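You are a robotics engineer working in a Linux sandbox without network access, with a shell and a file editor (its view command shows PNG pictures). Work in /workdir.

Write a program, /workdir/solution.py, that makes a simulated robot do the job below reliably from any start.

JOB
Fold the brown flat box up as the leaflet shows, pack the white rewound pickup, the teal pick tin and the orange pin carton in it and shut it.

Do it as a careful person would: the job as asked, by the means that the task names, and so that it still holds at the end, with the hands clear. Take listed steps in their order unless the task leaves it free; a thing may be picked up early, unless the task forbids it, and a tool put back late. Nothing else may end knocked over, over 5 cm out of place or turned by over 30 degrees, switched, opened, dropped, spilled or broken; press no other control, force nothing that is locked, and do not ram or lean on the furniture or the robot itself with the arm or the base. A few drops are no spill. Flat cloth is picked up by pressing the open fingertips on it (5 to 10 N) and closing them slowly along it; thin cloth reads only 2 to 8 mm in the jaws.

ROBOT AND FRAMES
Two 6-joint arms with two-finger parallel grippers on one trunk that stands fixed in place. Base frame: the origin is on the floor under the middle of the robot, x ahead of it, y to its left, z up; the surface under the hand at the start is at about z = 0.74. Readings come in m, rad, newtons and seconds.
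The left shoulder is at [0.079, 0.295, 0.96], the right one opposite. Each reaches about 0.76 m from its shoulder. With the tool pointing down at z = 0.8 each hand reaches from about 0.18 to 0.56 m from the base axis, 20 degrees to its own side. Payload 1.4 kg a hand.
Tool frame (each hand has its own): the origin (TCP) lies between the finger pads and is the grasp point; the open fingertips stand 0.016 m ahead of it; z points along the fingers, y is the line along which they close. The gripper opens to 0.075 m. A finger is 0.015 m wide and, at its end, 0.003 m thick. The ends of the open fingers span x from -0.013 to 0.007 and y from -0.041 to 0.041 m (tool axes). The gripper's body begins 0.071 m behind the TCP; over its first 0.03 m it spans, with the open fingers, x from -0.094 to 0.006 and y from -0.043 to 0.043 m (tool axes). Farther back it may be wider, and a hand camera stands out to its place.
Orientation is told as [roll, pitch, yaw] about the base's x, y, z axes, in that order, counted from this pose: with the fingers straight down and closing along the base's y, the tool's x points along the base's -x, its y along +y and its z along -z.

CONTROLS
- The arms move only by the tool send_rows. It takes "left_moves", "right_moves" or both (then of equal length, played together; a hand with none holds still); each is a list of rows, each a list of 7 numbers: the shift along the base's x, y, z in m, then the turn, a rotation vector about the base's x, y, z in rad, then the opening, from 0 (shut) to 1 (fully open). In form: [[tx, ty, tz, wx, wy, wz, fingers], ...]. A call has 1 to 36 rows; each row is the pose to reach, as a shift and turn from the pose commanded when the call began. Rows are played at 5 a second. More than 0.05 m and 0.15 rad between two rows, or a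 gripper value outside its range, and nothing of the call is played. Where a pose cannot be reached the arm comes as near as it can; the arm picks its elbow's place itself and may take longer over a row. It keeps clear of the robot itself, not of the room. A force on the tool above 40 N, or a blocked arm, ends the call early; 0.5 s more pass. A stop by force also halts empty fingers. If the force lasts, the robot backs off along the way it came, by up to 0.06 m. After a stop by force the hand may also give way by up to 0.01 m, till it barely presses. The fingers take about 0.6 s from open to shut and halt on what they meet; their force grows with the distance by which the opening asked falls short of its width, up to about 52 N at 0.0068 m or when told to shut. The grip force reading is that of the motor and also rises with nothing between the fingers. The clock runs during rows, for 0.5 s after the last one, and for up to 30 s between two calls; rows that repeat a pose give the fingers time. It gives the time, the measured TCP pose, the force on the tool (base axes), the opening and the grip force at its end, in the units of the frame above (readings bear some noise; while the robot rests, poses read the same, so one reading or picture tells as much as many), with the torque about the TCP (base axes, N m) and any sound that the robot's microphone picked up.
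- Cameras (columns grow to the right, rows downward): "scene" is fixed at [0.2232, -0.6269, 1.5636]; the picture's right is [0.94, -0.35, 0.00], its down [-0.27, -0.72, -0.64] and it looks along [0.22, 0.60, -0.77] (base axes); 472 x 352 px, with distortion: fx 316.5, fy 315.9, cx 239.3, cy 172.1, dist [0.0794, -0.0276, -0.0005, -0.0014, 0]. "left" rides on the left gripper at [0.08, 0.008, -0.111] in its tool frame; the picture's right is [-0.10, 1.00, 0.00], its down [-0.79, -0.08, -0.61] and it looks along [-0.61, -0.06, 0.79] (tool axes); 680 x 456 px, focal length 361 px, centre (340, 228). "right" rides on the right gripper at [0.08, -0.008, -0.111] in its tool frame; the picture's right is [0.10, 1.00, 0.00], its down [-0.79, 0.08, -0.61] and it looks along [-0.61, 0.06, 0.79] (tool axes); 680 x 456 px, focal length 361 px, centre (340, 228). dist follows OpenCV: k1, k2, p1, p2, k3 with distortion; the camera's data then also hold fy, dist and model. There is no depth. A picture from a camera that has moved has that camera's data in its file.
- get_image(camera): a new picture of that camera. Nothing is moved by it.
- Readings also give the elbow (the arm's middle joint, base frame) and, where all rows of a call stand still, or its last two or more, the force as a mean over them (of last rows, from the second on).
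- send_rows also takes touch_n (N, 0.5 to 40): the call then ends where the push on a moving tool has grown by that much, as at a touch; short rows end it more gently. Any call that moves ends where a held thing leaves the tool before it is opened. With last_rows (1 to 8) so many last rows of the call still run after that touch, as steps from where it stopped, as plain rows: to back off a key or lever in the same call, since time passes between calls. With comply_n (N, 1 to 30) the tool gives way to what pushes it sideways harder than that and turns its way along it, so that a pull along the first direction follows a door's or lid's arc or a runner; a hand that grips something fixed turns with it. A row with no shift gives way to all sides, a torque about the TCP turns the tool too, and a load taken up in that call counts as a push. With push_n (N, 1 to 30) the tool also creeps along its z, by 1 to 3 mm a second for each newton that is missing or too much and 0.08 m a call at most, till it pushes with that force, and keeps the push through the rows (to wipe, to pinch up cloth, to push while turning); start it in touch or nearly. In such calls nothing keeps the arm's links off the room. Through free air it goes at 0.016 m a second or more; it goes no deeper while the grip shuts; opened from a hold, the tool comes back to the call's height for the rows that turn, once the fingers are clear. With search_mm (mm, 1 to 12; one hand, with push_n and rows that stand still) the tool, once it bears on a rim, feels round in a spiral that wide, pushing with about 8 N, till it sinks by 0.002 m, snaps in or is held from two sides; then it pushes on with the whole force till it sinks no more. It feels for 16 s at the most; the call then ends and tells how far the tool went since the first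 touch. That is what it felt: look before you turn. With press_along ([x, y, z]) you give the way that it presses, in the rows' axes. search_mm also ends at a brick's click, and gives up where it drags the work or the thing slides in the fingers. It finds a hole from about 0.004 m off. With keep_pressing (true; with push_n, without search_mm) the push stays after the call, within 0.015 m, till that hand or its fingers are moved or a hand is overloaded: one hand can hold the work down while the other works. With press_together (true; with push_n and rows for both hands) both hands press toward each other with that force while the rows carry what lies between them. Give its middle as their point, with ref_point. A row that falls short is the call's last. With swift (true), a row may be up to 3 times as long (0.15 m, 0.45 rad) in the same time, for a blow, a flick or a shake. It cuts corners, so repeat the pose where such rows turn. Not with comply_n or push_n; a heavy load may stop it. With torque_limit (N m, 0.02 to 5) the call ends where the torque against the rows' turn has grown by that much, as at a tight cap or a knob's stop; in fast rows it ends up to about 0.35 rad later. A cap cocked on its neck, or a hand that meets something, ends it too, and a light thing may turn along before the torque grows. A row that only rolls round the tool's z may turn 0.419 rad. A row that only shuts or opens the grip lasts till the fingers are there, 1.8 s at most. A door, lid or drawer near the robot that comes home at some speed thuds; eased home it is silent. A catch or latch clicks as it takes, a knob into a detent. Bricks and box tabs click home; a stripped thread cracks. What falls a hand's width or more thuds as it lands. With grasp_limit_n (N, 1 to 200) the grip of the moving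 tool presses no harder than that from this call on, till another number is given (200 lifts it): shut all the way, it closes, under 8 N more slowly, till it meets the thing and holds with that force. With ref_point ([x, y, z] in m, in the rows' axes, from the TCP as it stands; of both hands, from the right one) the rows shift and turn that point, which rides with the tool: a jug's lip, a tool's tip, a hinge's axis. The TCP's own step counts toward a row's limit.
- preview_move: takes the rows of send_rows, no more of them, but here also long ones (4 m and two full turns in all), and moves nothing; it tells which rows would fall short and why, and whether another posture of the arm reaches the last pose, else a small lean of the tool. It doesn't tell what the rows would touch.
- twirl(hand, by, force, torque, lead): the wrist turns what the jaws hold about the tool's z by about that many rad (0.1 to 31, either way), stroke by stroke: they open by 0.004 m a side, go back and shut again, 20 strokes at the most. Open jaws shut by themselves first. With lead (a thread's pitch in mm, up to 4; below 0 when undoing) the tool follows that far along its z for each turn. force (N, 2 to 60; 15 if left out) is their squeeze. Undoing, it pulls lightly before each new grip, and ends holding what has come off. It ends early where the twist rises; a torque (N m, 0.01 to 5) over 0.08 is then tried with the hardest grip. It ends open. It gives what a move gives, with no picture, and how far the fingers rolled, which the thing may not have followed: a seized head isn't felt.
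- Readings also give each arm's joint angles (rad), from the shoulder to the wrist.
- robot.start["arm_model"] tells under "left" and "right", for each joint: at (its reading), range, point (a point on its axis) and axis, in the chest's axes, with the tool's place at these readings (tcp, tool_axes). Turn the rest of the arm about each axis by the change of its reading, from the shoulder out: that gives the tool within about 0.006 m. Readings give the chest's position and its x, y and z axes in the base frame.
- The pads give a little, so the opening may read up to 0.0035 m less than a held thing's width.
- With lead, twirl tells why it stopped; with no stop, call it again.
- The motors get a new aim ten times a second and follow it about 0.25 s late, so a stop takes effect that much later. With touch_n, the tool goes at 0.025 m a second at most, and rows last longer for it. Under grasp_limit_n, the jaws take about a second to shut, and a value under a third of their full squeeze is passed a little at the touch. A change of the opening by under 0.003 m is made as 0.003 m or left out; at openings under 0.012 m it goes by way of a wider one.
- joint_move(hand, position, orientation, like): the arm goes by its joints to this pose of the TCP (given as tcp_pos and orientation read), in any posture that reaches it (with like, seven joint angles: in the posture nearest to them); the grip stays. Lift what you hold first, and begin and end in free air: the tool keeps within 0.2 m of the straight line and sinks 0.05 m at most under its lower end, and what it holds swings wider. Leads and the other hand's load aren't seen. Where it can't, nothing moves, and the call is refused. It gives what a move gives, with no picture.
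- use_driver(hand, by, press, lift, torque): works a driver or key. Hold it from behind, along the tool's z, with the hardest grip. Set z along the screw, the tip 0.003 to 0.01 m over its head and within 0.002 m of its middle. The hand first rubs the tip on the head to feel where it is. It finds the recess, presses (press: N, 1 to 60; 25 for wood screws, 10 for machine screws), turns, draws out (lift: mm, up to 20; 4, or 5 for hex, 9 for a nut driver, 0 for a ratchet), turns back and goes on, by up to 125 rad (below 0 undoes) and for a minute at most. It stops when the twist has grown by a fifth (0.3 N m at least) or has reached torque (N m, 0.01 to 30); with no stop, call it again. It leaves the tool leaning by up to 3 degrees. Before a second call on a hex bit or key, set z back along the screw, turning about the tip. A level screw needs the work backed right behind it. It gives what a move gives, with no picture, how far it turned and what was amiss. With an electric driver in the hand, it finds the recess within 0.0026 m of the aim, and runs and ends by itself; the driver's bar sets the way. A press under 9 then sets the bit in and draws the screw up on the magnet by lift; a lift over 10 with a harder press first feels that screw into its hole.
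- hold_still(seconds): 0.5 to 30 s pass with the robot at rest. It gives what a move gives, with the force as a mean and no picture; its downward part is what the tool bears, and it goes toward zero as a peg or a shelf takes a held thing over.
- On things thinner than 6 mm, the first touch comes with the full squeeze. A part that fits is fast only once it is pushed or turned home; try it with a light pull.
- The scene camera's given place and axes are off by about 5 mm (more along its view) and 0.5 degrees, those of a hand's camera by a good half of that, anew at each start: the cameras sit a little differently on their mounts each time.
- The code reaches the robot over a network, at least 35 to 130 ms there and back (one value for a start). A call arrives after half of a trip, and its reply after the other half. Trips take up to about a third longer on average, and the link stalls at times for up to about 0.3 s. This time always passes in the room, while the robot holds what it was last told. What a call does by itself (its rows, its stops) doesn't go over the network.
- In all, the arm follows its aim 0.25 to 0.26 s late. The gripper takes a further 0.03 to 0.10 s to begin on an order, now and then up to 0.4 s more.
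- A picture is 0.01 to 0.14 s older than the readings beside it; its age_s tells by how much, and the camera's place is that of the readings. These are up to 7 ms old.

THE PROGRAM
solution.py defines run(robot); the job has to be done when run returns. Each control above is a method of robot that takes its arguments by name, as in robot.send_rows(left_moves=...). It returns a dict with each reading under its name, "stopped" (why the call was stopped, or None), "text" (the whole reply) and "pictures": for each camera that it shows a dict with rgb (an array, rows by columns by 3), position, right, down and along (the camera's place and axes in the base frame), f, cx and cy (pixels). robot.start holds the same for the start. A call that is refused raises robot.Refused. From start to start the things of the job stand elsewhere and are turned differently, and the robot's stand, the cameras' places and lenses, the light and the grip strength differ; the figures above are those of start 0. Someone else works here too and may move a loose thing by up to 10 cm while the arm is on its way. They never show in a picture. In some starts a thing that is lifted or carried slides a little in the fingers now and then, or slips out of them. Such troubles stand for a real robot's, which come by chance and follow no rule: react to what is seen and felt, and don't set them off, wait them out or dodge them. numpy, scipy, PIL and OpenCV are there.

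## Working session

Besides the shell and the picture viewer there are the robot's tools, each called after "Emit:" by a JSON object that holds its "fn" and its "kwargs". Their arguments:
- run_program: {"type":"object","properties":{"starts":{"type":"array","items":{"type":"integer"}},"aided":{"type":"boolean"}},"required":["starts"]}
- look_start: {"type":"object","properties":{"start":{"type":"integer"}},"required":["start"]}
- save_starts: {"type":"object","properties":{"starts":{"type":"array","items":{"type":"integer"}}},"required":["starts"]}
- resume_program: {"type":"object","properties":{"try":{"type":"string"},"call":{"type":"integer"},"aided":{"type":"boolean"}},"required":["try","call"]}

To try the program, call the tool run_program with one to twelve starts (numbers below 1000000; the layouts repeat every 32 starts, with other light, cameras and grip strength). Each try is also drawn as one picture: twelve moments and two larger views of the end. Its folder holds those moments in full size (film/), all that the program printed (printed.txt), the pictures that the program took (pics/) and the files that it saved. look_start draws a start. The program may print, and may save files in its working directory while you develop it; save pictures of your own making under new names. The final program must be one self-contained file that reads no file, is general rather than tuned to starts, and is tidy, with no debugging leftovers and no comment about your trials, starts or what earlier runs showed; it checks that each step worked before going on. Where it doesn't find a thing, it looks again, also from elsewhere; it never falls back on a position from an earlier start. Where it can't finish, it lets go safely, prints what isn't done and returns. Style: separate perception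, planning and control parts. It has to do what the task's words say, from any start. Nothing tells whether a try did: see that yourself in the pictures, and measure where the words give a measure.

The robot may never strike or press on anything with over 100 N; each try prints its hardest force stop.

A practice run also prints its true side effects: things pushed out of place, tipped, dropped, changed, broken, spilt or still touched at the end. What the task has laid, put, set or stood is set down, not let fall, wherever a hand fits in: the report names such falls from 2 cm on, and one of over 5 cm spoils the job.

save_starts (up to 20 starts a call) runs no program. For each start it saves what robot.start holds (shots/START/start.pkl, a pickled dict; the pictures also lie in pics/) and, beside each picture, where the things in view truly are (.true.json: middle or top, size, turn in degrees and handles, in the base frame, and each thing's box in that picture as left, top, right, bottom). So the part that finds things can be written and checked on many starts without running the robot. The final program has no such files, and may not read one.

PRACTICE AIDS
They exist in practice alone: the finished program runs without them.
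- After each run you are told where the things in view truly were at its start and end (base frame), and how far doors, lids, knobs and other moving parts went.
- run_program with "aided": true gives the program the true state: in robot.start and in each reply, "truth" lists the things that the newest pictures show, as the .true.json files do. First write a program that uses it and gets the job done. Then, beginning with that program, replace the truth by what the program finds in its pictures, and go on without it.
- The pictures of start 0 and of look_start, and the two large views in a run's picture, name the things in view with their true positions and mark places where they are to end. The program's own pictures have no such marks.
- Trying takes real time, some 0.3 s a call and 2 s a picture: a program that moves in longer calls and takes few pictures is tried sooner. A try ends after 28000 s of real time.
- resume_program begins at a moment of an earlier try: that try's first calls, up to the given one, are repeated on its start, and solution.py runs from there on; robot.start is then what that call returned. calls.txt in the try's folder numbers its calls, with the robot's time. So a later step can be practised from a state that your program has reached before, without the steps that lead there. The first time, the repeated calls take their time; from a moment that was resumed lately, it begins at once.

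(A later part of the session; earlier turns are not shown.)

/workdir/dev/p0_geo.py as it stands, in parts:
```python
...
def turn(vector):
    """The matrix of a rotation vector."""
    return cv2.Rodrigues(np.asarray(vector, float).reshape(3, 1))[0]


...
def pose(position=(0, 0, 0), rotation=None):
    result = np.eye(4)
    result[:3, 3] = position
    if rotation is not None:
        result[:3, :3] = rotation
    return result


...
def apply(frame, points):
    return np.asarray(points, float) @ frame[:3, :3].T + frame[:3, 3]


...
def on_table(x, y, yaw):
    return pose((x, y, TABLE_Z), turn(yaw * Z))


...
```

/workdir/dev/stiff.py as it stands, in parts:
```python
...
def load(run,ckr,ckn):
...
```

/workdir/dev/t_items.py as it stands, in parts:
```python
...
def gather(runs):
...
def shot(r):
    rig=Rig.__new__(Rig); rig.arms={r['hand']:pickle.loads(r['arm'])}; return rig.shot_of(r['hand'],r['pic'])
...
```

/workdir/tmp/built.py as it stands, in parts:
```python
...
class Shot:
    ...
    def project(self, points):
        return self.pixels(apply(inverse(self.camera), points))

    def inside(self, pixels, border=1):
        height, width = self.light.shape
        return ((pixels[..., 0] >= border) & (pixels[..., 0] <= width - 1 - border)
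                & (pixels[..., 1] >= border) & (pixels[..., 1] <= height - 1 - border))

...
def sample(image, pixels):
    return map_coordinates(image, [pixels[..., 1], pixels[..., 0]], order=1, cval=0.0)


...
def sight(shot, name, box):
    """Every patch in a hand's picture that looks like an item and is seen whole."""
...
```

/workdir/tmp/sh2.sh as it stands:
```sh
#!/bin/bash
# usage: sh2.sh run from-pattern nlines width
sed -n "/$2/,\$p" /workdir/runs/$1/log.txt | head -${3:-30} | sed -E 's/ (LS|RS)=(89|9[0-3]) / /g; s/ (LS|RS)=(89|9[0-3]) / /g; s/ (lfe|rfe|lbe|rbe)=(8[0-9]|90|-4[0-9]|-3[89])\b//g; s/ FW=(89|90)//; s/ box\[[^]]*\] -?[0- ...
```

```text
truly, at the start (base frame, m): brown flat box middle [0.461, 0.076, 0.741], turned -106.0 degrees; white rewound pickup middle [0.577, 0.268, 0.749], turned 140.0 degrees; brown flat box inside top [0.462, 0.075, 0.743], turned -106.0 degrees; teal pick tin middle [0.645, -0.135, 0.748], turned 115.0 degrees; orange pin carton middle [0.365, -0.152, 0.748], turned -164.0 degrees; brown flat box left front ear middle [0.417, 0.212, 0.741], turned to -0.0 degrees (shut 90.0, open 0.0); brown flat box inner wall middle [0.338, 0.112, 0.741], turned to -0.0 degrees (shut 90.0, open 0.0); brown flat box wall top middle [0.362, 0.105, 0.741], turned to -0.0 degrees (shut 90.0, open 0.0); brown flat box right front ear middle [0.35, -0.015, 0.741], turned to -0.0 degrees (shut 90.0, open 0.0); brown flat box front wall middle [0.385, 0.098, 0.741], turned to -0.0 degrees (shut 90.0, open 0.0); brown flat box right side middle [0.427, -0.038, 0.741], turned to 0.0 degrees (shut 90.0, open 0.0); brown flat box left side middle [0.494, 0.189, 0.741], turned to 0.0 degrees (shut 90.0, open 0.0); brown flat box right back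 ear middle [0.502, -0.059, 0.741], turned to 0.0 degrees (shut 90.0, open 0.0); small valve middle [0.458, -0.279, 0.778], turned -90.0 degrees; rectifier valve middle [0.458, -0.331, 0.794], turned -55.0 degrees; brown flat box left back ear middle [0.568, 0.167, 0.741], turned to 0.0 degrees (shut 90.0, open 0.0)
truly, at the end (base frame, m): brown flat box inside top [0.381, -0.023, 0.743], turned -86.0 degrees; rectifier valve middle [0.458, -0.331, 0.794], turned -55.0 degrees; small valve middle [0.458, -0.279, 0.778], turned -90.0 degrees; black amplifier knob middle [0.4, -0.42, 0.749], turned -130.0 degrees; power valve middle [0.52, -0.331, 0.788], turned -70.0 degrees; small valve middle [0.52, -0.279, 0.778], turned -90.0 degrees; brown flat box right side middle [0.386, -0.118, 0.763], turned to 91.8 degrees (shut 90.0, open 0.0); black amplifier knob middle [0.4, -0.48, 0.749], turned -105.0 degrees; valve block middle [0.52, -0.305, 0.749], turned -90.0 degrees; brown flat box left side middle [0.372, 0.073, 0.763], turned to 91.7 degrees (shut 90.0, open 0.0); power valve middle [0.582, -0.331, 0.788], turned -120.0 degrees; brown flat box wall top middle [0.326, -0.027, 0.784], turned to 91.7 degrees (shut 90.0, open 0.0); brown flat box left lid wing middle [0.378, 0.069, 0.766], turned to 92.4 degrees (shut 90.0, open 0.0); small valve middle [0.582, -0.279, 0.778], turned -90.0 degrees; brown flat box front wall middle [0.322, -0.027, 0.763], turned to 89.3 degrees (shut 90.0, open 0.0); brown flat box inner wall middle [0.329, -0.026, 0.763], turned to 87.3 degrees (shut 90.0, open 0.0)
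truly, parts that move: brown flat box left front ear turns from 90 (shut) to 0 (open) degrees: -0 at the start, -74.5 to 150.9 on the way, 89.6 at the end; brown flat box inner wall turns from 90 (shut) to 0 (open) degrees: -0 at the start, -3.5 to 111.3 on the way, 87.3 at the end; brown flat box wall top turns from 90 (shut) to 0 (open) degrees: -0 at the start, -3.4 to 98.5 on the way, 91.7 at the end; brown flat box right front ear turns from 90 (shut) to 0 (open) degrees: -0 at the start, -75.8 to 151 on the way, 89.6 at the end; brown flat box front wall turns from 90 (shut) to 0 (open) degrees: -0 at the start, -0 to 90.6 on the way, 89.3 at the end; brown flat box right side turns from 90 (shut) to 0 (open) degrees: 0 at the start, 0 to 159.9 on the way, 91.8 at the end; brown flat box left side turns from 90 (shut) to 0 (open) degrees: 0 at the start, 0 to 159.5 on the way, 91.7 at the end; brown flat box right back ear turns from 90 (shut) to 0 (open) degrees: 0 at the start, -75.8 to 149.8 on the way, 89.4 at the end
DONE

start 43: the program ran to its end; ended at 1080 s after 342 calls; force stops 0; side effects: none; picture: runs/105_start43/film.png
truly, at the start (base frame, m): brown flat box middle [0.444, 0.048, 0.741], turned -73.0 degrees; white rewound pickup middle [0.557, 0.282, 0.749], turned -65.0 degrees; brown flat box inside top [0.445, 0.049, 0.743], turned -73.0 degrees; teal pick tin middle [0.63, -0.099, 0.748], turned -140.0 degrees; orange pin carton middle [0.32, -0.119, 0.748], turned 14.0 degrees; brown flat box left front ear middle [0.332, 0.137, 0.741], turned to -0.0 degrees (shut 90.0, open 0.0); brown flat box left side middle [0.408, 0.161, 0.741], turned to 0.0 degrees (shut 90.0, open 0.0); brown flat box wall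 top middle [0.345, 0.017, 0.741], turned to -0.0 degrees (shut 90.0, open 0.0); brown flat box front wall middle [0.369, 0.025, 0.741], turned to -0.0 degrees (shut 90.0, open 0.0); brown flat box inner wall middle [0.322, 0.01, 0.741], turned to -0.0 degrees (shut 90.0, open 0.0); brown flat box right front ear middle [0.403, -0.089, 0.741], turned to -0.0 degrees (shut 90.0, open 0.0); brown flat box left back ear middle [0.482, 0.184, 0.741], turned to 0.0 degrees (shut 90.0, open 0.0); small valve middle [0.408, -0.279, 0.778], turned -90.0 degrees; rectifier valve middle [0.408, -0.331, 0.794], turned -55.0 degrees; brown flat box back wall middle [0.518, 0.072, 0.741], turned to -0.0 degrees (shut 90.0, open 0.0); small valve middle [0.47, -0.279, 0.778], turned -90.0 degrees
truly, at the end (base frame, m): rectifier valve middle [0.408, -0.331, 0.794], turned -55.0 degrees; small valve middle [0.408, -0.279, 0.778], turned -90.0 degrees; black amplifier knob middle [0.35, -0.42, 0.749], turned -130.0 degrees; power valve middle [0.47, -0.331, 0.788], turned -70.0 degrees; small valve middle [0.47, -0.279, 0.778], turned -90.0 degrees; black amplifier knob middle [0.35, -0.48, 0.749], turned -105.0 degrees; valve block middle [0.47, -0.305, 0.749], turned -90.0 degrees; power valve middle [0.532, -0.331, 0.788], turned -120.0 degrees; brown flat box left side middle [0.4, 0.122, 0.763], turned to 89.9 degrees (shut 90.0, open 0.0); brown flat box left lid wing middle [0.405, 0.116, 0.768], turned to 94.0 degrees (shut 90.0, open 0.0); small valve middle [0.532, -0.279, 0.778], turned -90.0 degrees; brown flat box right side middle [0.409, -0.071, 0.763], turned to 89.7 degrees (shut 90.0, open 0.0); brown flat box right lid wing middle [0.414, -0.065, 0.768], turned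 to 94.2 degrees (shut 90.0, open 0.0); brown flat box wall top middle [0.351, 0.023, 0.785], turned to 84.8 degrees (shut 90.0, open 0.0); brown flat box front wall middle [0.348, 0.022, 0.763], turned to 89.3 degrees (shut 90.0, open 0.0); brown flat box lid flap middle [0.359, 0.023, 0.765], turned to 85.5 degrees (shut 90.0, open 0.0)
truly, parts that move: brown flat box left front ear turns from 90 (shut) to 0 (open) degrees: -0 at the start, -73.9 to 151.2 on the way, 89.5 at the end; brown flat box left side turns from 90 (shut) to 0 (open) degrees: 0 at the start, 0 to 159.3 on the way, 89.9 at the end; brown flat box wall top turns from 90 (shut) to 0 (open) degrees: -0 at the start, -0 to 98.5 on the way, 84.8 at the end; brown flat box front wall turns from 90 (shut) to 0 (open) degrees: -0 at the start, -0 to 90.6 on the way, 89.3 at the end; brown flat box inner wall turns from 90 (shut) to 0 (open) degrees: -0 at the start, -0 to 110.6 on the way, 94.2 at the end; brown flat box right front ear turns from 90 (shut) to 0 (open) degrees: -0 at the start, -74.2 to 151.5 on the way, 89.5 at the end; brown flat box left back ear turns from 90 (shut) to 0 (open) degrees: 0 at the start, -73.9 to 147 on the way, 89.3 at the end; brown flat box back wall turns from 90 (shut) to 0 (open) degrees: -0 at the start, -2.1 to 90.6 on the way, 87.1 at the end
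DONE

start 60: the program ran to its end; ended at 1133 s after 368 calls; force stops 0; side effects: none; picture: runs/105_start60/film.png
truly, at the start (base frame, m): brown flat box middle [0.38, 0.049, 0.741], turned -79.0 degrees; white rewound pickup middle [0.612, 0.214, 0.749], turned 143.0 degrees; brown flat box inside top [0.381, 0.049, 0.743], turned -79.0 degrees; teal pick tin middle [0.574, -0.183, 0.748], turned -42.0 degrees; orange pin carton middle [0.471, -0.16, 0.748], turned -31.0 degrees; rectifier valve middle [0.358, -0.381, 0.794], turned -55.0 degrees; black amplifier knob middle [0.3, -0.47, 0.749], turned -130.0 degrees; black amplifier knob middle [0.3, -0.53, 0.749], turned -105.0 degrees; brown flat box left front ear middle [0.278, 0.149, 0.741], turned to -0.0 degrees (shut 90.0, open 0.0); brown flat box front wall middle [0.303, 0.034, 0.741], turned to -0.0 degrees (shut 90.0, open 0.0); brown flat box left side middle [0.357, 0.165, 0.741], turned to 0.0 degrees (shut 90.0, open 0.0); small valve middle [0.358, -0.329, 0.778], turned -90.0 degrees; brown flat box wall top middle [0.278, 0.029, 0.741], turned to -0.0 degrees (shut 90.0, open 0.0); power valve middle [0.42, -0.381, 0.788], turned -70.0 degrees; brown flat box inner wall middle [0.254, 0.024, 0.741], turned to -0.0 degrees (shut 90.0, open 0.0); brown flat box left back ear middle [0.433, 0.179, 0.741], turned to 0.0 degrees (shut 90.0, open 0.0)
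truly, at the end (base frame, m): brown flat box inside top [0.331, 0.022, 0.743], turned -61.0 degrees; rectifier valve middle [0.358, -0.381, 0.794], turned -55.0 degrees; small valve middle [0.358, -0.329, 0.778], turned -90.0 degrees; small valve middle [0.42, -0.329, 0.778], turned -90.0 degrees; power valve middle [0.42, -0.381, 0.788], turned -70.0 degrees; white power lead middle [0.266, 0.4, 0.742]; white power plug middle [0.377, 0.376, 0.745], turned 90.0 degrees; valve block middle [0.42, -0.355, 0.749], turned -90.0 degrees; small valve middle [0.482, -0.329, 0.778], turned -90.0 degrees; white power plug middle [0.377, 0.424, 0.745], turned 90.0 degrees; power valve middle [0.482, -0.381, 0.788], turned -120.0 degrees; black amplifier knob middle [0.3, -0.47, 0.749], turned -130.0 degrees; yellow patch plug middle [0.367, 0.486, 0.747], turned 90.0 degrees; yellow patch lead middle [0.256, 0.51, 0.743]; brown flat box left lid wing middle [0.29, 0.103, 0.767], turned to 94.4 degrees (shut 90.0, open 0.0); brown flat box left side middle [0.283, 0.105, 0.763], turned to 91.7 degrees (shut 90.0, open 0.0)
truly, parts that move: brown flat box left front ear turns from 90 (shut) to 0 (open) degrees: -0 at the start, -73 to 151.4 on the way, 89.6 at the end; brown flat box front wall turns from 90 (shut) to 0 (open) degrees: -0 at the start, -0 to 90.6 on the way, 89.3 at the end; brown flat box left side turns from 90 (shut) to 0 (open) degrees: 0 at the start, 0 to 159 on the way, 91.7 at the end; brown flat box wall top turns from 90 (shut) to 0 (open) degrees: -0 at the start, -0 to 98.7 on the way, 84.3 at the end; brown flat box inner wall turns from 90 (shut) to 0 (open) degrees: -0 at the start, -0 to 109.5 on the way, 94.7 at the end; brown flat box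 left back ear turns from 90 (shut) to 0 (open) degrees: 0 at the start, -72.9 to 149.9 on the way, 89.4 at the end; brown flat box back wall turns from 90 (shut) to 0 (open) degrees: -0 at the start, -1.4 to 90.6 on the way, 87.3 at the end; brown flat box right front ear turns from 90 (shut) to 0 (open) degrees: -0 at the start, -76 to 151.2 on the way, 89.6 at the end
DONE
```

```bash
cd /workdir; for d in runs/105_*; do echo "== $d $(grep -E '^(side|ears|catch|roll|lip|back|wing|flap|shut|pickup|tin|carton):|^GIVEUP' $d/log.txt | cut -c1-90 | tr '\n' '|')"; done; echo; tmp/sh2.sh 105_start37 "^flap" 60 170
```

```text
== runs/105_start35 pickup: no hand can take it from where it lies|
== runs/105_start36 carton: no hand can take it from where it lies|
== runs/105_start37 pickup: it isn't where it was|pickup: no hand can take it from where it lies|pickup: no hand can take it from where it lies|pickup: it isn't where it was|pickup: it isn't where it was|pickup: it isn't where it was|pickup: it isn't where it was|GIVEUP the pickup can't be packed|
== runs/105_start39 wing: the right hand is out of reach at [ 0.6 -0.1  0.9]|
== runs/105_start40 roll: stopped in row 11 (left hand): the force on the tool passed its limit at 44 N (the r|roll: stopped in row 14 (left hand): the force on the tool passed its limit at 41 N (the r|roll: stopped in row 14 (left hand): the force on the tool passed its limit at 41 N (the r|roll: stopped in row 6 (left hand): the arm was blocked (arm near the other arm); the comm|roll: stopped in row 6 (left hand): the arm was blocked (arm near the other arm); the comm|roll: stopped in row 6 (left hand): the arm was blocked (arm near the other arm); the comm|roll: left hand out of reach, approached as far as the arm can: row 5 (row 5: the arm woul|GIVEUP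 the step 'roll' fails|
== runs/105_start41 
== runs/105_start43 tin: no hand can take it from where it lies|
== runs/105_start46 
== runs/105_start51 pickup: the jaws didn't shut on it as they should|
== runs/105_start52 
== runs/105_start56 catch: the finger lost the inner wall's edge|
== runs/105_start60 shut: the flap doesn't go into the box|

flap left 0
[257] 846s pinched: top=84 IW=96 BW=43 lid=4 flap=43 lw=95 |l [-40.8,158.6,114.5] P[-0.1,0.4,-0.7] w2
[258] 850s peak: top=84 IW=96 BW=31 lid=8 flap=123 lw=95 |l [-41.3,167.8,90.4] P[-0.1,0.1,-0.0] w2
[260] 857s flap: top=84 IW=96 BW=42 lid=1 flap=70 lw=94 |l [-80.5,135.4,152.8] P[-1.4,-1.6,1.9] w20
  [264] fit flap l n259 s0.99 d[0.2,-0.0,-1.4] -0.6 BW?=39/42 lid?=3/1 flap?=80/70 lw=114/94
pickup: it isn't where it was
[268] 889s setback: BW=42 lid=1 flap=70 lw=94 |l [-172.8,214.8,111.7] P[-0.2,-0.1,0.3] w74 |r [306.7,-110.4,200.3] P[0.4,-0.0,-2.4] w0
  [274] fit side r n177 s0.97 d[0.1,2.0,0.0] 0.4 
pickup: no hand can take it from where it lies
  in box pickup [-170.8  233.2]
pickup: no hand can take it from where it lies
carry left [353.  -8.] -84.0
  [283] fit side l n191 s0.88 d[0.4,-1.5,0.1] -0.4 lw=102/94
[285] 926s gripped: top=84 IW=95 BW=42 lid=1 lw=94 |l [-96.2,-9.7,21.2] P[-0.5,0.1,1.7] w2
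[286] 928s drawn: top=84 IW=95 BW=42 lid=1 lw=94 rw=92 |l [-92.2,-17.7,22.5] P[0.3,-0.3,-1.0] w2
  in box pickup [-182.1  240.1]
pickup: it isn't where it was
[295] 941s setback: BW=42 lid=1 flap=70 lw=94 |l [-181.8,220.2,112.2] P[0.1,0.5,-1.4] w75 |r [303.9,-95.2,201.2] P[0.4,-0.1,-2.4] w0
  [301] fit side r n177 s0.97 d[-2.5,2.7,0.6] 0.1 
pickup: it isn't where it was
[308] 964s setback: BW=42 lid=1 flap=70 lw=94 |l [-178.2,217.2,111.8] P[-0.0,0.5,-0.9] w75 |r [305.5,-97.7,200.4] P[-0.0,-0.2,-2.1] w0
  [314] fit side r n188 s0.97 d[-0.1,0.2,0.1] -0.0 
pickup: it isn't where it was
[321] 987s setback: lid=1 flap=70 lw=94 |l [-178.7,216.9,113.5] P[0.3,-0.0,-0.6] w75 |r [305.7,-98.0,200.2] P[0.0,-0.2,-0.8] w0
  [327] fit side r n176 s0.96 d[-0.1,0.3,0.3] 0.0 
carry left [346.  -5.] -97.0
  [330] fit side l n200 s0.93 d[0.7,-1.7,0.3] -0.3 lw=102/94
[332] 1017s gripped: top=84 IW=95 BW=42 lid=1 lw=94 |l [-96.1,-9.6,22.2] P[-0.0,-0.1,-0.5] w2
[333] 1019s drawn: top=84 IW=95 BW=42 lid=1 lw=94 rw=92 |l [-97.5,3.5,22.9] P[0.2,-0.1,-1.9] w2
pickup: it isn't where it was
[342] 1032s setback: lid=1 flap=70 lw=94 |l [-208.0,181.0,109.4] P[0.0,0.0,0.2] w75 |r [317.8,-16.4,200.6] P[0.6,-0.0,-3.5] w0
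  [348] fit side r n165 s0.96 d[-1.2,0.8,0.2] 0.2 
carry left [300.   -3.9] -70.0
  [351] fit side l n193 s0.94 d[0.5,-0.8,0.5] -0.3 lw=101/94
[353] 1062s gripped: top=84 IW=95 BW=42 lid=1 lw=94 |l [-96.5,-9.6,21.7] P[-0.1,-0.1,0.8] w2
[354] 1066s drawn: top=84 IW=95 BW=42 lid=1 lw=94 |l [-76.1,-97.8,22.3] P[0.6,-0.3,-2.8] w2
GIVEUP the pickup can't be packed
```

```bash
cd /workdir; tmp/sh2.sh 105_start40 "^ears right" 90 190
```

```text
ears right 0
  eases front ear [([0.0,17.0,0.0],np.float64(3.1)),([0.0,0.0,0.0],np.float64(0.0))]
[129] 396s front: RS=96 rfe=42 FW=-3 top=1 IW=1 BW=1 box[305,150,742] -86 t1 |r [73.0,-87.5,13.2] P[-4.0,0.5,-3.0] w0
[132] 408s astride: rfe=9 FW=-1 top=1 IW=1 |r [75.3,-72.5,24.1] P[0.1,-0.3,0.0] w68
[133] 414s ear held: rfe=50 top=1 IW=1 BW=-1 lid=1 |r [76.4,-74.3,22.8] P[0.6,0.3,1.4] w2
[135] 420s held anew: rfe=78 top=1 IW=1 lid=1 box[305,150,742] -87 t1 |r [70.7,-62.0,25.2] P[-0.6,0.8,-1.5] w2
[136] 424s twisted: rfe=151 top=1 IW=1 BW=1 box[305,150,743] -87 t1 |r [85.5,-31.3,24.4] P[-0.7,1.0,-0.9] w3
[138] 431s back: top=1 IW=1 box[305,150,742] -87 t1 |r [70.9,-57.0,24.9] P[-0.7,1.1,-1.1] w2
[139] 432s let go: top=1 IW=1 |r [68.9,-55.0,78.1] P[0.2,0.2,2.4] w24
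  eases back ear [([0.0,0.0,0.0],np.float64(0.0)),([0.0,0.0,0.0],np.float64(0.0))]
[142] 446s back: RS=88 rbe=140 top=1 IW=1 rw=1 |r [71.8,25.6,15.0] P[-0.3,-0.8,-2.5] w0
  [149] fit ears r n202 s0.87 d[-0.1,-1.0,2.0] 0.0 RS?=93/92 rfe?=90/87 rbe?=82/82
carry left [327.  78.] -44.0
  [152] fit side l n190 s0.91 d[4.5,0.1,1.3] -0.5 
[154] 491s gripped: top=1 IW=1 |l [-95.7,6.7,20.6] P[-0.5,0.4,4.3] w2
[155] 496s drawn: top=1 IW=1 |l [-5.6,-37.6,22.9] P[0.5,-0.1,-3.3] w2
  [160] fit catch r n165 s0.95 d[-4.7,2.1,1.4] -0.0 
catch right 0
  eases catch [([0.0,0.0,0.0],np.float64(0.0)),([0.0,14.0,0.0],np.float64(0.5))]
[162] 515s touch: top=1 IW=1 |r [67.0,-135.3,2.7] P[-0.8,0.2,-4.9] w72
[163] 517s push: top=1 IW=1 |r [54.5,-134.9,2.9] P[-7.4,-0.3,-1.8] w73
[164] 518s eased: top=1 IW=1 |r [54.2,-134.9,3.3] P[-7.6,-0.3,-0.8] w73
[165] 520s bite: top=1 IW=1 |r [54.9,-134.8,2.4] P[-8.0,-0.2,-2.2] w72
[165] 520s hooked: top=1 IW=1 |r [54.9,-134.8,2.4] P[-8.0,-0.2,-2.2] w72
[166] 524s up: FW=91 top=7 IW=5 |r [54.0,-51.5,75.2] P[-6.5,3.0,-1.3] w73
  [172] fit catch r n164 s0.95 d[3.1,-2.3,0.6] -0.4 FW?=52/50
carry left [334.   52.9] -33.99999999999999
  [175] fit side l n207 s0.96 d[4.3,-3.2,-0.4] -0.5 
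[177] 563s gripped: FW=50 top=1 IW=1 |l [-96.8,7.7,21.6] P[-0.5,0.6,2.3] w2
[178] 565s drawn: FW=50 top=1 IW=1 |l [-76.5,-17.9,22.0] P[0.2,-0.3,-2.2] w2
  [183] fit roll r n148 s0.89 d[-4.4,6.7,0.2] -0.0 
roll right 0
  eases roll [([0.0,0.0,0.0],np.float64(0.0)),([0.0,8.0,0.0],np.float64(0.2))]
roll: stopped in row 11 (left hand): the force on the tool passed its limit at 44 N (the readings are from after the stop); the commanded pose is now the measured one
[184] 579s setback: FW=50 top=1 IW=1 |l [-40.2,14.0,7.0] P[0.0,0.0,0.0] w0 |r [34.2,-132.4,46.4] P[0.0,0.0,0.0] w0 STOP stopped in row 11 (left hand): the force on the tool passed its limit 
  [194] fit roll r n151 s0.90 d[1.5,-1.4,0.4] 0.1 FW?=50/50 top?=4/1 IW?=0/1
roll right 1
  eases roll [([0.0,0.0,0.0],np.float64(0.0)),([0.0,8.0,0.0],np.float64(0.2))]
roll: stopped in row 14 (left hand): the force on the tool passed its limit at 41 N (the readings are from after the stop); the commanded pose is now the measured one
[195] 607s setback: FW=50 top=1 IW=1 |l [-36.8,14.2,6.2] P[0.0,0.0,0.0] w0 |r [35.9,-132.7,43.7] P[0.0,0.0,0.0] w0 STOP stopped in row 14 (left hand): the force on the tool passed its limit 
  [205] fit roll r n153 s0.90 d[0.9,-0.9,0.3] 0.1 FW?=49/49 top?=6/1 IW?=-2/1
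roll right 2
  eases roll [([0.0,0.0,0.0],np.float64(0.0)),([0.0,8.0,0.0],np.float64(0.2))]
roll: stopped in row 14 (left hand): the force on the tool passed its limit at 41 N (the readings are from after the stop); the commanded pose is now the measured one
[206] 634s setback: FW=49 top=1 IW=1 |l [-40.0,14.4,6.1] P[0.0,0.0,0.0] w0 |r [38.4,-133.1,44.7] P[0.0,0.0,0.0] w0 STOP stopped in row 14 (left hand): the force on the tool passed its limit 
  [216] fit roll l n168 s0.97 d[4.3,-4.0,0.0] -0.0 FW?=48/49 top?=8/1 IW?=-2/1 LS=81/91
roll left 3
  eases roll [([7.0,0.0,0.0],np.float64(2.7)),([0.0,-8.0,0.0],np.float64(0.2))]
roll: stopped in row 6 (left hand): the arm was blocked (arm near the other arm); the commanded pose is now the measured one
[217] 660s setback: FW=49 top=1 IW=1 rw=1 |l [-55.2,-102.4,138.8] P[0.0,0.0,0.0] w0 |r [87.1,-9.3,112.8] P[0.0,0.0,0.0] w0 STOP stopped in row 6 (left hand): the arm was blocked (arm near th
  [226] fit roll l n165 s0.97 d[-0.4,-0.8,0.1] -0.1 FW?=48/49 top?=9/1 IW?=-3/1 LS=82/91
roll left 4
  eases roll [([7.0,0.0,0.0],np.float64(3.2)),([0.0,-8.0,0.0],np.float64(0.2))]
roll: stopped in row 6 (left hand): the arm was blocked (arm near the other arm); the commanded pose is now the measured one
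[227] 681s setback: FW=49 top=1 IW=1 rw=1 |l [-49.9,-103.7,143.3] P[0.0,0.0,0.0] w0 |r [93.6,-15.6,113.0] P[0.0,0.0,0.0] w0 STOP stopped in row 6 (left hand): the arm was blocked (arm near t
  [236] fit roll l n165 s0.95 d[0.0,-0.5,-0.1] -0.1 FW?=48/49 top?=9/1 IW?=-3/1 LS=82/91
roll left 5
  eases roll [([7.0,0.0,0.0],np.float64(3.3)),([0.0,-8.0,0.0],np.float64(0.2))]
roll: stopped in row 6 (left hand): the arm was blocked (arm near the other arm); the commanded pose is now the measured one
[237] 702s setback: FW=49 top=1 IW=1 rw=1 |l [-51.7,-103.3,142.4] P[0.0,0.0,0.0] w0 |r [93.8,-14.1,113.3] P[0.0,0.0,0.0] w0 STOP stopped in row 6 (left hand): the arm was blocked (arm near t
  [246] fit roll l n163 s0.95 d[0.1,0.5,0.4] 0.1 FW?=48/49 top?=9/1 IW?=-4/1 LS=82/91
roll left 6
  eases roll [([7.0,0.0,0.0],np.float64(3.1)),([0.0,-8.0,0.0],np.float64(0.2))]
roll: left hand out of reach,approached as far as the arm can: row 5 (row 5: the arm would meet the other arm; short by 0.009 m and 0.017 rad)right hand out of reach,approached as far as the
[247] 723s setback: FW=49 top=1 IW=1 rw=1 |l [-50.4,-109.8,137.5] P[0.0,0.0,0.0] w0 |r [76.0,-3.2,110.6] P[0.0,0.0,0.0] w0
GIVEUP the step 'roll' fails
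```

```bash
cd /workdir; ls runs/105_start37/pics | tail -22 | tr '\n' ' '; ls runs/105_start40/film; sed -n '/^def sight/,/^class Table/p' dev/p1_vis.py; grep -n "class Item" -A48 dev/p0_geo.py; cat dev/mont.py
```

```text
352_left.json 352_left.png 356_left.json 356_left.png 362_right.json 362_right.png 366_left.json 366_left.png 370_left.json 370_left.png 376_right.json 376_right.png 379_left.json 379_left.png 387_left.json 387_left.png 391_left.json 391_left.png 398_right.json 398_right.png 401_left.json 401_left.png 00_0s.png
01_28s.png
02_54s.png
03_97s.png
04_124s.png
05_162s.png
06_232s.png
07_300s.png
08_378s.png
09_477s.png
10_594s.png
11_731s.png
def sight(shot, name, box):
    """Every patch in a hand's picture that looks like an item and is seen whole."""
    sure, masks = colour_masks(shot, name)
    sightings = []
    for mask in masks:
        mask = cv2.morphologyEx(np.uint8(mask), cv2.MORPH_OPEN, np.ones((3, 3), np.uint8))
        mask = cv2.morphologyEx(mask, cv2.MORPH_CLOSE, np.ones((5, 5), np.uint8))
        for contour in cv2.findContours(mask, cv2.RETR_EXTERNAL, cv2.CHAIN_APPROX_NONE)[0]:
            pixels = contour[:, 0]
            whole = shot.inside(pixels, 3).all() and not shot.hidden[pixels[:, 1], pixels[:, 0]].any()
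            if whole and 150 < cv2.contourArea(contour) < 40000:
                patch = cv2.fillPoly(np.zeros_like(mask), [contour], 1) > 0
                if sure[patch].mean() > 0.04:
                    sightings.append(Sighting(shot, ITEMS[name], pixels.astype(float), box))
    return [sighting for sighting in sightings if sighting.doubt < 2.2 * MM]


class Table:
146:class Item:
147-    """A thing to pack, as a prism (mm): its outline, and the heights between which it shows its colour."""
148-
149-    def __init__(self, length, width, rounding, coloured):
150-        angles = np.arange(0.5, 24) * np.pi / 12
151-        rim = np.c_[np.cos(angles), np.sin(angles)]
152-        self.length, self.width, self.rounding = length, width, rounding
153-        self.outline = (np.sign(rim) * [length / 2 - rounding, width / 2 - rounding] + rounding * rim) * MM
154-        self.coloured = np.concatenate([np.c_[self.outline, np.full(24, height * MM)] for height in coloured])
155-
156-    def surface(self):
157-        points = block((-self.length / 2, -self.width / 2, 0), (self.length / 2, self.width / 2, 17), 4)
158-        return points[self.distance(points) < 0.5 * MM]
159-
160-    def distance(self, points):
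161-        """From its outline, for points in its own frame."""
162-        beyond = np.abs(points[..., :2]) - (np.array([self.length, self.width]) / 2 - self.rounding) * MM
163-        return np.linalg.norm(np.maximum(beyond, 0), axis=-1) + np.minimum(beyond.max(-1), 0) - self.rounding * MM
164-
165-
166-ITEMS = {"pickup": Item(70, 18, 9, (13, 16)), "tin": Item(48, 48, 24, (10, 16)), "carton": Item(50, 34, 0, (0, 17))}
167-
168-
169-def finger_edges(width=0.0):
170-    """Points along the long edges of both fingers, in the tool's frame."""
171-    z = np.arange(16.0, -50.0, -1.0)
172-    slanted = np.interp(z, [-50, -45, -35, -20, 0, 16], [-98, -75, -52, -36, -17, -4])
173-    thickness = np.interp(z, [-60, -30, -10, 0, 16], [27, 14, 7, 5, 2.5])
174-    return np.concatenate([np.c_[x, side * (y * MM + width / 2) / MM, z] * MM for side in (-1, 1)
175-                           for x in (slanted, 0 * z + 7) for y in (0 * z, thickness)])
176-
177-
178-def block(low, high, spacing):
179-    """Points all over the faces of a block (mm)."""
180-    axes = [np.linspace(a, b, max(2, int((b - a) / spacing) + 1)) for a, b in zip(low, high)]
181-    points = np.stack(np.meshgrid(*axes), -1).reshape(-1, 3)
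182-    return points[((points == low) | (points == high)).any(1)] * MM
183-
184-
185-GRIPPER_BODY = block((-94, -55, -101), (6, 55, -71), 10)
186-WRIST_AND_CAMERA = np.r_[block((-74, -30, -260), (-14, 30, -101), 12), block((-14, -15, -150), (80, 15, -125), 12),
187-                         apply(pose((0.08, 0, -0.111), turn(-0.66 * Y)), block((-21, -29, -23), (21, 29, 3), 8))]
188-
189-
190-def hand_points(width):
191-    """Points all over a hand, in the tool's frame."""
192-    half = width / MM / 2 + 27
193-    return np.r_[finger_edges(width)[::3], block((-98, -half, -71), (7, half, -50), 10), GRIPPER_BODY, WRIST_AND_CAMERA]
194-
import cv2,glob,numpy as np,sys
# usage: mont.py out cols scale files...
out,cols,sc=sys.argv[1],int(sys.argv[2]),float(sys.argv[3])
ims=[]
for f in sys.argv[4:]:
    im=cv2.imread(f)
    if 'left' in f.split('/')[-1] or 'right' in f.split('/')[-1]: im=im[::-1,::-1]
    im=cv2.resize(im,(int(680*sc),int(456*sc)),interpolation=cv2.INTER_AREA if sc<1 else cv2.INTER_CUBIC)
    cv2.putText(im,f.split('/')[-1][:-4],(3,14),0,0.5,(0,255,255),1); ims.append(im)
while len(ims)%cols: ims.append(ims[0]*0)
cv2.imwrite(out,np.vstack([np.hstack(ims[i:i+cols]) for i in range(0,len(ims),cols)]))
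```

```bash
cd /workdir; ls runs/105_start37/pics/*.png | tail -22 | xargs -n1 basename | tr '\n' ' '; python3 dev/mont.py tmp/m.png 3 0.66 $(ls runs/105_start37/pics/*.png | tail -21 | head -6); sed -n '/^def colour_masks/,/^def sight/p' dev/p1_vis.py
```

```text
294_right.png 298_left.png 310_left.png 315_left.png 321_right.png 324_left.png 327_left.png 330_left.png 339_left.png 343_left.png 349_right.png 352_left.png 356_left.png 362_right.png 366_left.png 370_left.png 376_right.png 379_left.png 387_left.png 391_left.png 398_right.png 401_left.png def colour_masks(shot, name):
    """The pixels that surely have an item's colour, and masks that may each hold the whole of it."""
    warmth, green, light = shot.tints()
    if name == "pickup":
        white = (light > 1.42) & (np.abs(warmth) < 0.25) & (np.abs(green) < 0.08)
        return white, [white, white & (light > 1.6)]
    if name == "tin":
        teal = (warmth < -0.18) & (green > 0.1)
        return teal, [(warmth < -0.3) & (green > 0.17), teal, (warmth < -0.09) & (green > 0.05)]
    red = (warmth / 2 - green > 0.33) & (light > 0.3)
    return red & (warmth > 0.9), [red, (warmth > 0.45) | (light > 1.55)]


def sight(shot, name, box):
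```

View /workdir/tmp/m.png

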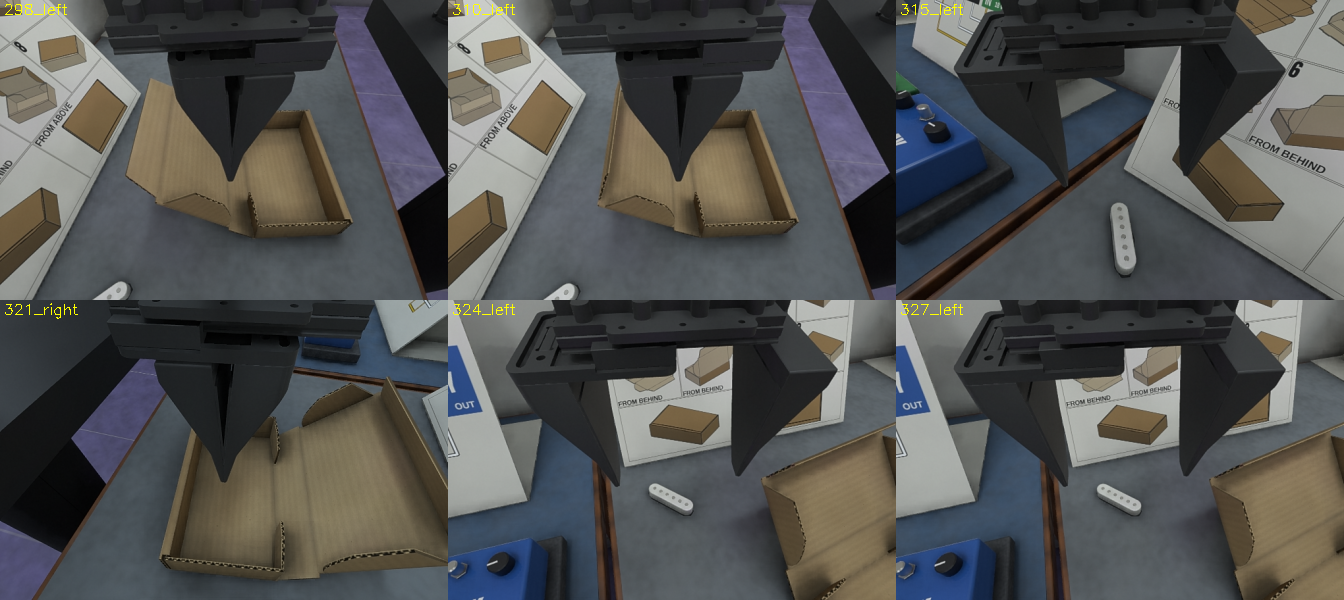

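```bash
cd /workdir; sed -n '/^class Shot/,/^class Edge/p' dev/p1_vis.py | head -110; sed -n '/^class Sighting/,/^def colour_masks/p' dev/p1_vis.py; cat dev/t_items.py
```

```text
class Shot:
    """A picture with its camera's pose in the base frame."""

    def __init__(self, picture, hand=None, joints=None):
        self.hand, self.joints = hand, joints
        axes = np.array([picture["right"], picture["down"], picture["along"]], float).T
        self.told = pose(picture["position"], Rotation.from_matrix(axes).as_matrix())
        self.camera = self.told
        self.focal = np.array([picture["f"], picture.get("fy", picture["f"])])
        self.centre = np.array([picture["cx"], picture["cy"]]) - 0.5
        self.distortion = picture.get("dist")
        self.rgb = cv2.GaussianBlur(np.asarray(picture["rgb"], np.float32), (0, 0), 0.7)
        self.light = self.rgb.mean(-1)
        logs = np.log(self.rgb + 4)
        self.warmth = logs[..., 0] - logs[..., 2]
        self.green = logs[..., 1] - (logs[..., 0] + logs[..., 2]) / 2
        self.hidden = np.zeros(self.light.shape, np.uint8)
        self.balance()

    def balance(self):
        """Takes the camera's colour cast out. The mat is grey, and card is warmer than it by a fixed amount."""
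        plain = (self.light > 70) & (self.green > -0.1) & (self.green < 0.18)
        counts, bins = np.histogram(self.warmth[plain], 130, (-0.405, 0.895))
        counts, casts = np.sqrt(gaussian_filter1d(counts.astype(float), 3)), np.arange(-0.3, 0.301, 0.01)
        mat, card = (np.interp(casts + warmer, bins[:-1] + 0.005, counts) for warmer in (0, CARD_WARMTH))
        self.warmth -= float(casts[np.argmax((mat + 0.7 * card) * (1 - 3 * casts ** 2))])
        grey = plain & (np.abs(self.warmth) < 0.1) & (self.light < 185)
        self.green -= np.median(self.green[grey]) if grey.any() else 0.0
        self.mat_light = np.median(self.light[grey]) if grey.any() else 120.0

    def hide_gripper(self, tool, width):
        """Marks the part of the picture that the camera's own gripper covers."""
        fingers = finger_edges(width)
        finger = np.r_[fingers[len(fingers) // 2:], np.array([(7, 27, -45), (7, 27, -71), (7, 0, -71)]) * MM + width / 2 * Y]
        for part in (finger, finger * [1, -1, 1], GRIPPER_BODY):
            pixels = self.pixels(apply(inverse(self.told) @ tool, part))
            cv2.fillConvexPoly(self.hidden, cv2.convexHull(np.int32(np.clip(pixels, -2000, 2000))), 1)
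        self.hidden = cv2.dilate(self.hidden, np.ones((11, 11), np.uint8))

    def tints(self):
        """Warmth, green and lightness, each against that of the grey mat."""
        return self.warmth, self.green, self.light / self.mat_light

    def on_level(self, pixel, height):
        """The point at a height that a pixel of an undistorted picture shows."""
        ray = self.camera[:3, :3] @ [*((pixel - self.centre) / self.focal), 1.0]
        return self.camera[:3, 3] + ray * (height - self.camera[2, 3]) / min(ray[2], -1e-3)

    def pixels(self, points):
        """Pixels of points given in the camera's frame."""
        flat = points[..., :2] / np.maximum(points[..., 2:], 0.01)
        if self.distortion is not None:
            k1, k2, p1, p2, k3 = self.distortion
            a, b = np.clip(flat[..., 0], -1.1, 1.1), np.clip(flat[..., 1], -1.1, 1.1)
            r2 = a * a + b * b
            gain = 1 + k1 * r2 + k2 * r2 ** 2 + k3 * r2 ** 3
            flat = np.stack([a * gain + 2 * p1 * a * b + p2 * (r2 + 2 * a * a),
                             b * gain + p1 * (r2 + 2 * b * b) + 2 * p2 * a * b], -1)
        return flat * self.focal + self.centre

    def project(self, points):
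        return self.pixels(apply(inverse(self.camera), points))

    def inside(self, pixels, border=1):
        height, width = self.light.shape
        return ((pixels[..., 0] >= border) & (pixels[..., 0] <= width - 1 - border)
                & (pixels[..., 1] >= border) & (pixels[..., 1] <= height - 1 - border))

    def cut_edges(self):
        """From 0 where the picture is smooth, over a little on a plain line, to 1 on the dark flutes of cut card."""
        light = np.log(self.light + 10)
        slope = np.linalg.norm([cv2.Sobel(image, cv2.CV_32F, *order) / 8 for image in (light, self.warmth)
                                for order in ((1, 0), (0, 1))], axis=0)
        flutes = cv2.morphologyEx(light, cv2.MORPH_BLACKHAT, np.ones((7, 7), np.uint8)) * (self.warmth > 0.25)
        strength = 0.3 * np.minimum(slope / 0.08, 1) + 0.7 * np.minimum(flutes / 0.3, 1)
        return np.where(self.hidden > 0, UNSEEN_EDGE, cv2.GaussianBlur(strength, (0, 0), 1.2))

    def card_evidence(self):
        """+1 where the picture shows card, -1 where it shows something else, 0 where the robot may hide it."""
        card = (self.warmth > 0.28) & (self.warmth < 0.95) & (self.green > 0.0) & (self.green < 0.25)
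        return np.where((self.light < 55) | (self.hidden > 0), 0.0, np.where(card, 1.0, -1.0)).astype(np.float32)


def sample(image, pixels):
    return map_coordinates(image, [pixels[..., 1], pixels[..., 0]], order=1, cval=0.0)


def box_template(angles, eye, cell, size):
    """What the box covers of the table as +1 with a rim of -1, for an eye given in the box's frame."""
    mask, frames = np.zeros((size, size), np.uint8), panel_frames(angles)
    for name, panel in PANELS.items():
        corners = apply(frames[name], np.c_[panel.outline, np.full(len(panel.outline), CARD)])
        shadow = eye + (corners - eye) * (eye[2] - CARD) / np.maximum(eye[2] - corners[:, 2:], 0.05)
        cv2.fillPoly(mask, [np.round((shadow[:, :2] / cell + size // 2) * 16).astype(np.int32)], 1, shift=4)
    width = 2 * int(round(0.016 / cell)) + 1
    kernel = cv2.getStructuringElement(cv2.MORPH_ELLIPSE, (width, width))
    rim = cv2.dilate(mask, kernel) - mask
    core = cv2.erode(mask, kernel)
    return mask - 0.6 * core.astype(np.float32) - rim


def search_box(shots, guess, angles, reach, turns, cell=0.004):
    """The box's pose by a template search on the table's plane, within a reach and some turns of a guess."""
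    size, centre, yaws = 2 * int(0.28 / cell) + 1, guess[:2, 3], yaw_of(guess) + turns * DEG
    steps = np.arange(-int(reach / cell) - size // 2, int(reach / cell) + size // 2 + 1) * cell
    xs, ys = np.meshgrid(centre[0] + steps, centre[1] + steps)
    ground = np.stack([xs, ys, np.full_like(xs, TABLE_Z + CARD)], -1)
    evidence = sum(sample(shot.card_evidence(), shot.project(ground)) for shot in shots)
    evidence = np.clip(evidence, -1, 1).astype(np.float32)
    template = box_template(angles, apply(inverse(guess), shots[0].camera[:3, 3]), cell, size).astype(np.float32)
class Sighting:
    """An item's pose on the table or on the box's floor, fitted to the outline of a patch of its colour."""

    DIRECTIONS = np.array([(np.cos(angle), np.sin(angle)) for angle in np.arange(24) * np.pi / 12])

    def __init__(self, shot, item, pixels, box):
        middle = shot.on_level(pixels.mean(0), TABLE_Z + item.coloured[:, 2].mean())
        level = TABLE_Z + CARD * over_floor(box, middle)
        scale = np.linalg.norm(middle - shot.camera[:3, 3]) / shot.focal[0]
        reach = (pixels @ self.DIRECTIONS.T).max(0) + 0.5

        def placed(x):
            return pose((*(middle[:2] + 0.02 * x[:2]), level), turn(x[2] * Z))

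        def residuals(x):
            errors = (shot.project(apply(placed(x), item.coloured)) @ self.DIRECTIONS.T).max(0) - reach
            return errors - np.clip(errors.mean(), -1.5, 1.5)

        yaw = min(np.arange(0, 180, 15) * DEG, key=lambda yaw: np.sum(residuals(np.array([0, 0, yaw])) ** 2))
        solution = least_squares(residuals, [0, 0, yaw], max_nfev=20)
        self.pose = placed(solution.x)
        self.doubt = (np.sqrt(np.mean(solution.fun ** 2)) + 0.5) * scale


def colour_masks(shot, name):
"""detection rate of items in logged hand pictures"""
from rd import *
import glob
FULL={'pickup':'white rewound pickup','tin':'teal pick tin','carton':'orange pin carton'}
CACHE='/workdir/tmp/itemshots.pkl'
def gather(runs):
    out=[]
    for run in runs:
        log=pickle.load(open(run+'/log.pkl','rb')); d=pickle.load(open(run+'/ck_s0.pkl','rb')); rig=Rig.__new__(Rig); rig.arms=d['arms']; rig.heard=[]
        for i,(n,k,o) in enumerate(log[1:],1):
            if n=='get_image' and k['camera']!='scene':
                h=k['camera']; tr={t['name']:t for t in o.get('truth') or []}
                out.append(dict(run=run[-11:],i=i,hand=h,arm=pickle.dumps(rig.arms[h]),pic=o['pictures'][h],truth={n:tr[f] for n,f in FULL.items() if f in tr},box=tr.get('brown flat box')))
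            elif 'left_tcp_pos' in o: rig.take(o)
    return out
def shot(r):
    rig=Rig.__new__(Rig); rig.arms={r['hand']:pickle.loads(r['arm'])}; return rig.shot_of(r['hand'],r['pic'])
if __name__=='__main__':
    part,parts=int(sys.argv[1]),int(sys.argv[2]); stats=Counter(); crops=[]; errs={n:[] for n in FULL}
    for run in sorted(glob.glob('/workdir/runs/08[01]_*')+glob.glob('/workdir/runs/08[2-9]_*/ck_s0.pkl')*0)[part::parts]:
        if run.endswith('080_start46'): continue
        for r in gather([run]):
            s=shot(r)
            for n in FULL:
                t=r['truth'].get(n); inbox=t is not None and t['foot_top_z'][0]>.742
                found=sight(s,n,TABLE_Z+CARD*inbox)
                false=[g for g in found if (t is None or np.linalg.norm(g.pose[:2,3]-t['centre'][:2])>.025) and g.pose[0,3]<.8 and abs(g.pose[1,3])<.5]
                if false: stats[n,'false']+=1; print('false',r['run'],r['i'],n,(false[0].pose[:2,3]*1000).round(),t and t['centre'])
                if t is None: continue
                P=pose((*t['centre'][:2],TABLE_Z+CARD*inbox),turn(t['yaw']*DEG*Z)); px=s.project(apply(P,ITEMS[n].coloured*[1.25,1.25,1]))
                if not s.inside(px,12).all() or sample(s.hidden,px).any() or np.linalg.norm(P[:3,3]-s.camera[:3,3])>.36 or (inbox and r['i']>len(r['run'])*0+1e9): continue
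                good=[g for g in found if g not in false]; stats[n,inbox,bool(good)]+=1
                if not good:
                    c=np.int32(px.mean(0)); im=cv2.copyMakeBorder(np.uint8(s.rgb[...,::-1]),70,70,70,70,0)[c[1]:c[1]+140,c[0]:c[0]+140].copy()
                    cv2.putText(im,f"{r['run'][2:3]}{r['run'][-2:]} {r['i']} {n[0]}",(2,12),0,.45,(0,255,255)); crops.append(im)
    print(sorted(stats.items(),key=str)); pickle.dump(crops,open(f'/workdir/tmp/crops{part}.pkl','wb'))
```

```bash
cd /workdir/dev; cat > t_white.py <<'E'
"""lightness of the pickup against the mat: global and local"""
from t_items import *
rows=[]
for run in sorted(glob.glob('/workdir/runs/10[35]_*'))[int(sys.argv[1])::2]:
    for r in gather([run]):
        t=r['truth'].get('pickup')
        if t is None: continue
        s=shot(r); inbox=t['foot_top_z'][0]>.742
        P=pose((*t['centre'][:2],TABLE_Z+CARD*inbox),turn(t['yaw']*DEG*Z)); px=s.project(apply(P,ITEMS['pickup'].coloured*[1.25,1.25,1]))
        if not s.inside(px,12).all() or sample(s.hidden,px).any() or np.linalg.norm(P[:3,3]-s.camera[:3,3])>.36: continue
        m=cv2.fillConvexPoly(np.zeros(s.light.shape,np.uint8),cv2.convexHull(np.int32(px)),1)>0
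        top=np.percentile(s.light[m],75); ring=cv2.dilate(np.uint8(m),np.ones((25,25),np.uint8))>0
        box=on_table(*r['box']['centre'][:2],r['box']['yaw']*DEG) if r['box'] else on_table(5,5,0)
        found=[g for g in sight(s,'pickup',box) if np.linalg.norm(g.pose[:2,3]-t['centre'][:2])<.02]
        rows.append((r['run'],r['i'],inbox,bool(found),top/s.mat_light,top/np.median(s.light[ring&~m]),s.mat_light))
pickle.dump(rows,open(f'/workdir/tmp/white{sys.argv[1]}.pkl','wb'))
E
(python3 t_white.py 0 &) ; python3 t_white.py 1; sleep 15; python3 - <<'E'
import pickle,numpy as np
R=pickle.load(open('/workdir/tmp/white0.pkl','rb'))+pickle.load(open('/workdir/tmp/white1.pkl','rb'))
for ib in (False,True):
    r=[x for x in R if x[2]==ib]; print(ib,len(r),sum(x[3] for x in r),np.percentile([x[4] for x in r if x[3]],[0,5,50,95,100]).round(2),np.percentile([x[5] for x in r if x[3]],[0,5,50,95,100]).round(2))
for x in R:
    if not x[3] and not x[2] and x[5]>1.3: print(x[0],x[1],np.round(x[4:],2))
E
```

```text
False 75 63 [1.03 1.56 1.77 2.   2.05] [1.02 1.54 2.04 2.42 2.49]
True 89 64 [1.51 1.57 1.84 2.05 2.18] [1.97 2.03 2.6  3.04 3.55]
105_start37 268 [  0.99   1.91 147.03]
105_start37 295 [  0.98   1.89 148.58]
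105_start37 308 [  0.99   1.9  152.6 ]
105_start37 321 [  0.99   1.88 157.76]
105_start37 342 [  1.06   1.88 157.51]
103_start46 288 [  1.57   2.24 116.5 ]
103_start46 299 [  1.51   2.26 115.85]
103_start46 310 [  1.49   2.24 114.65]
103_start46 321 [  1.47   2.27 114.94]
103_start46 346 [  1.51   2.23 116.15]
```

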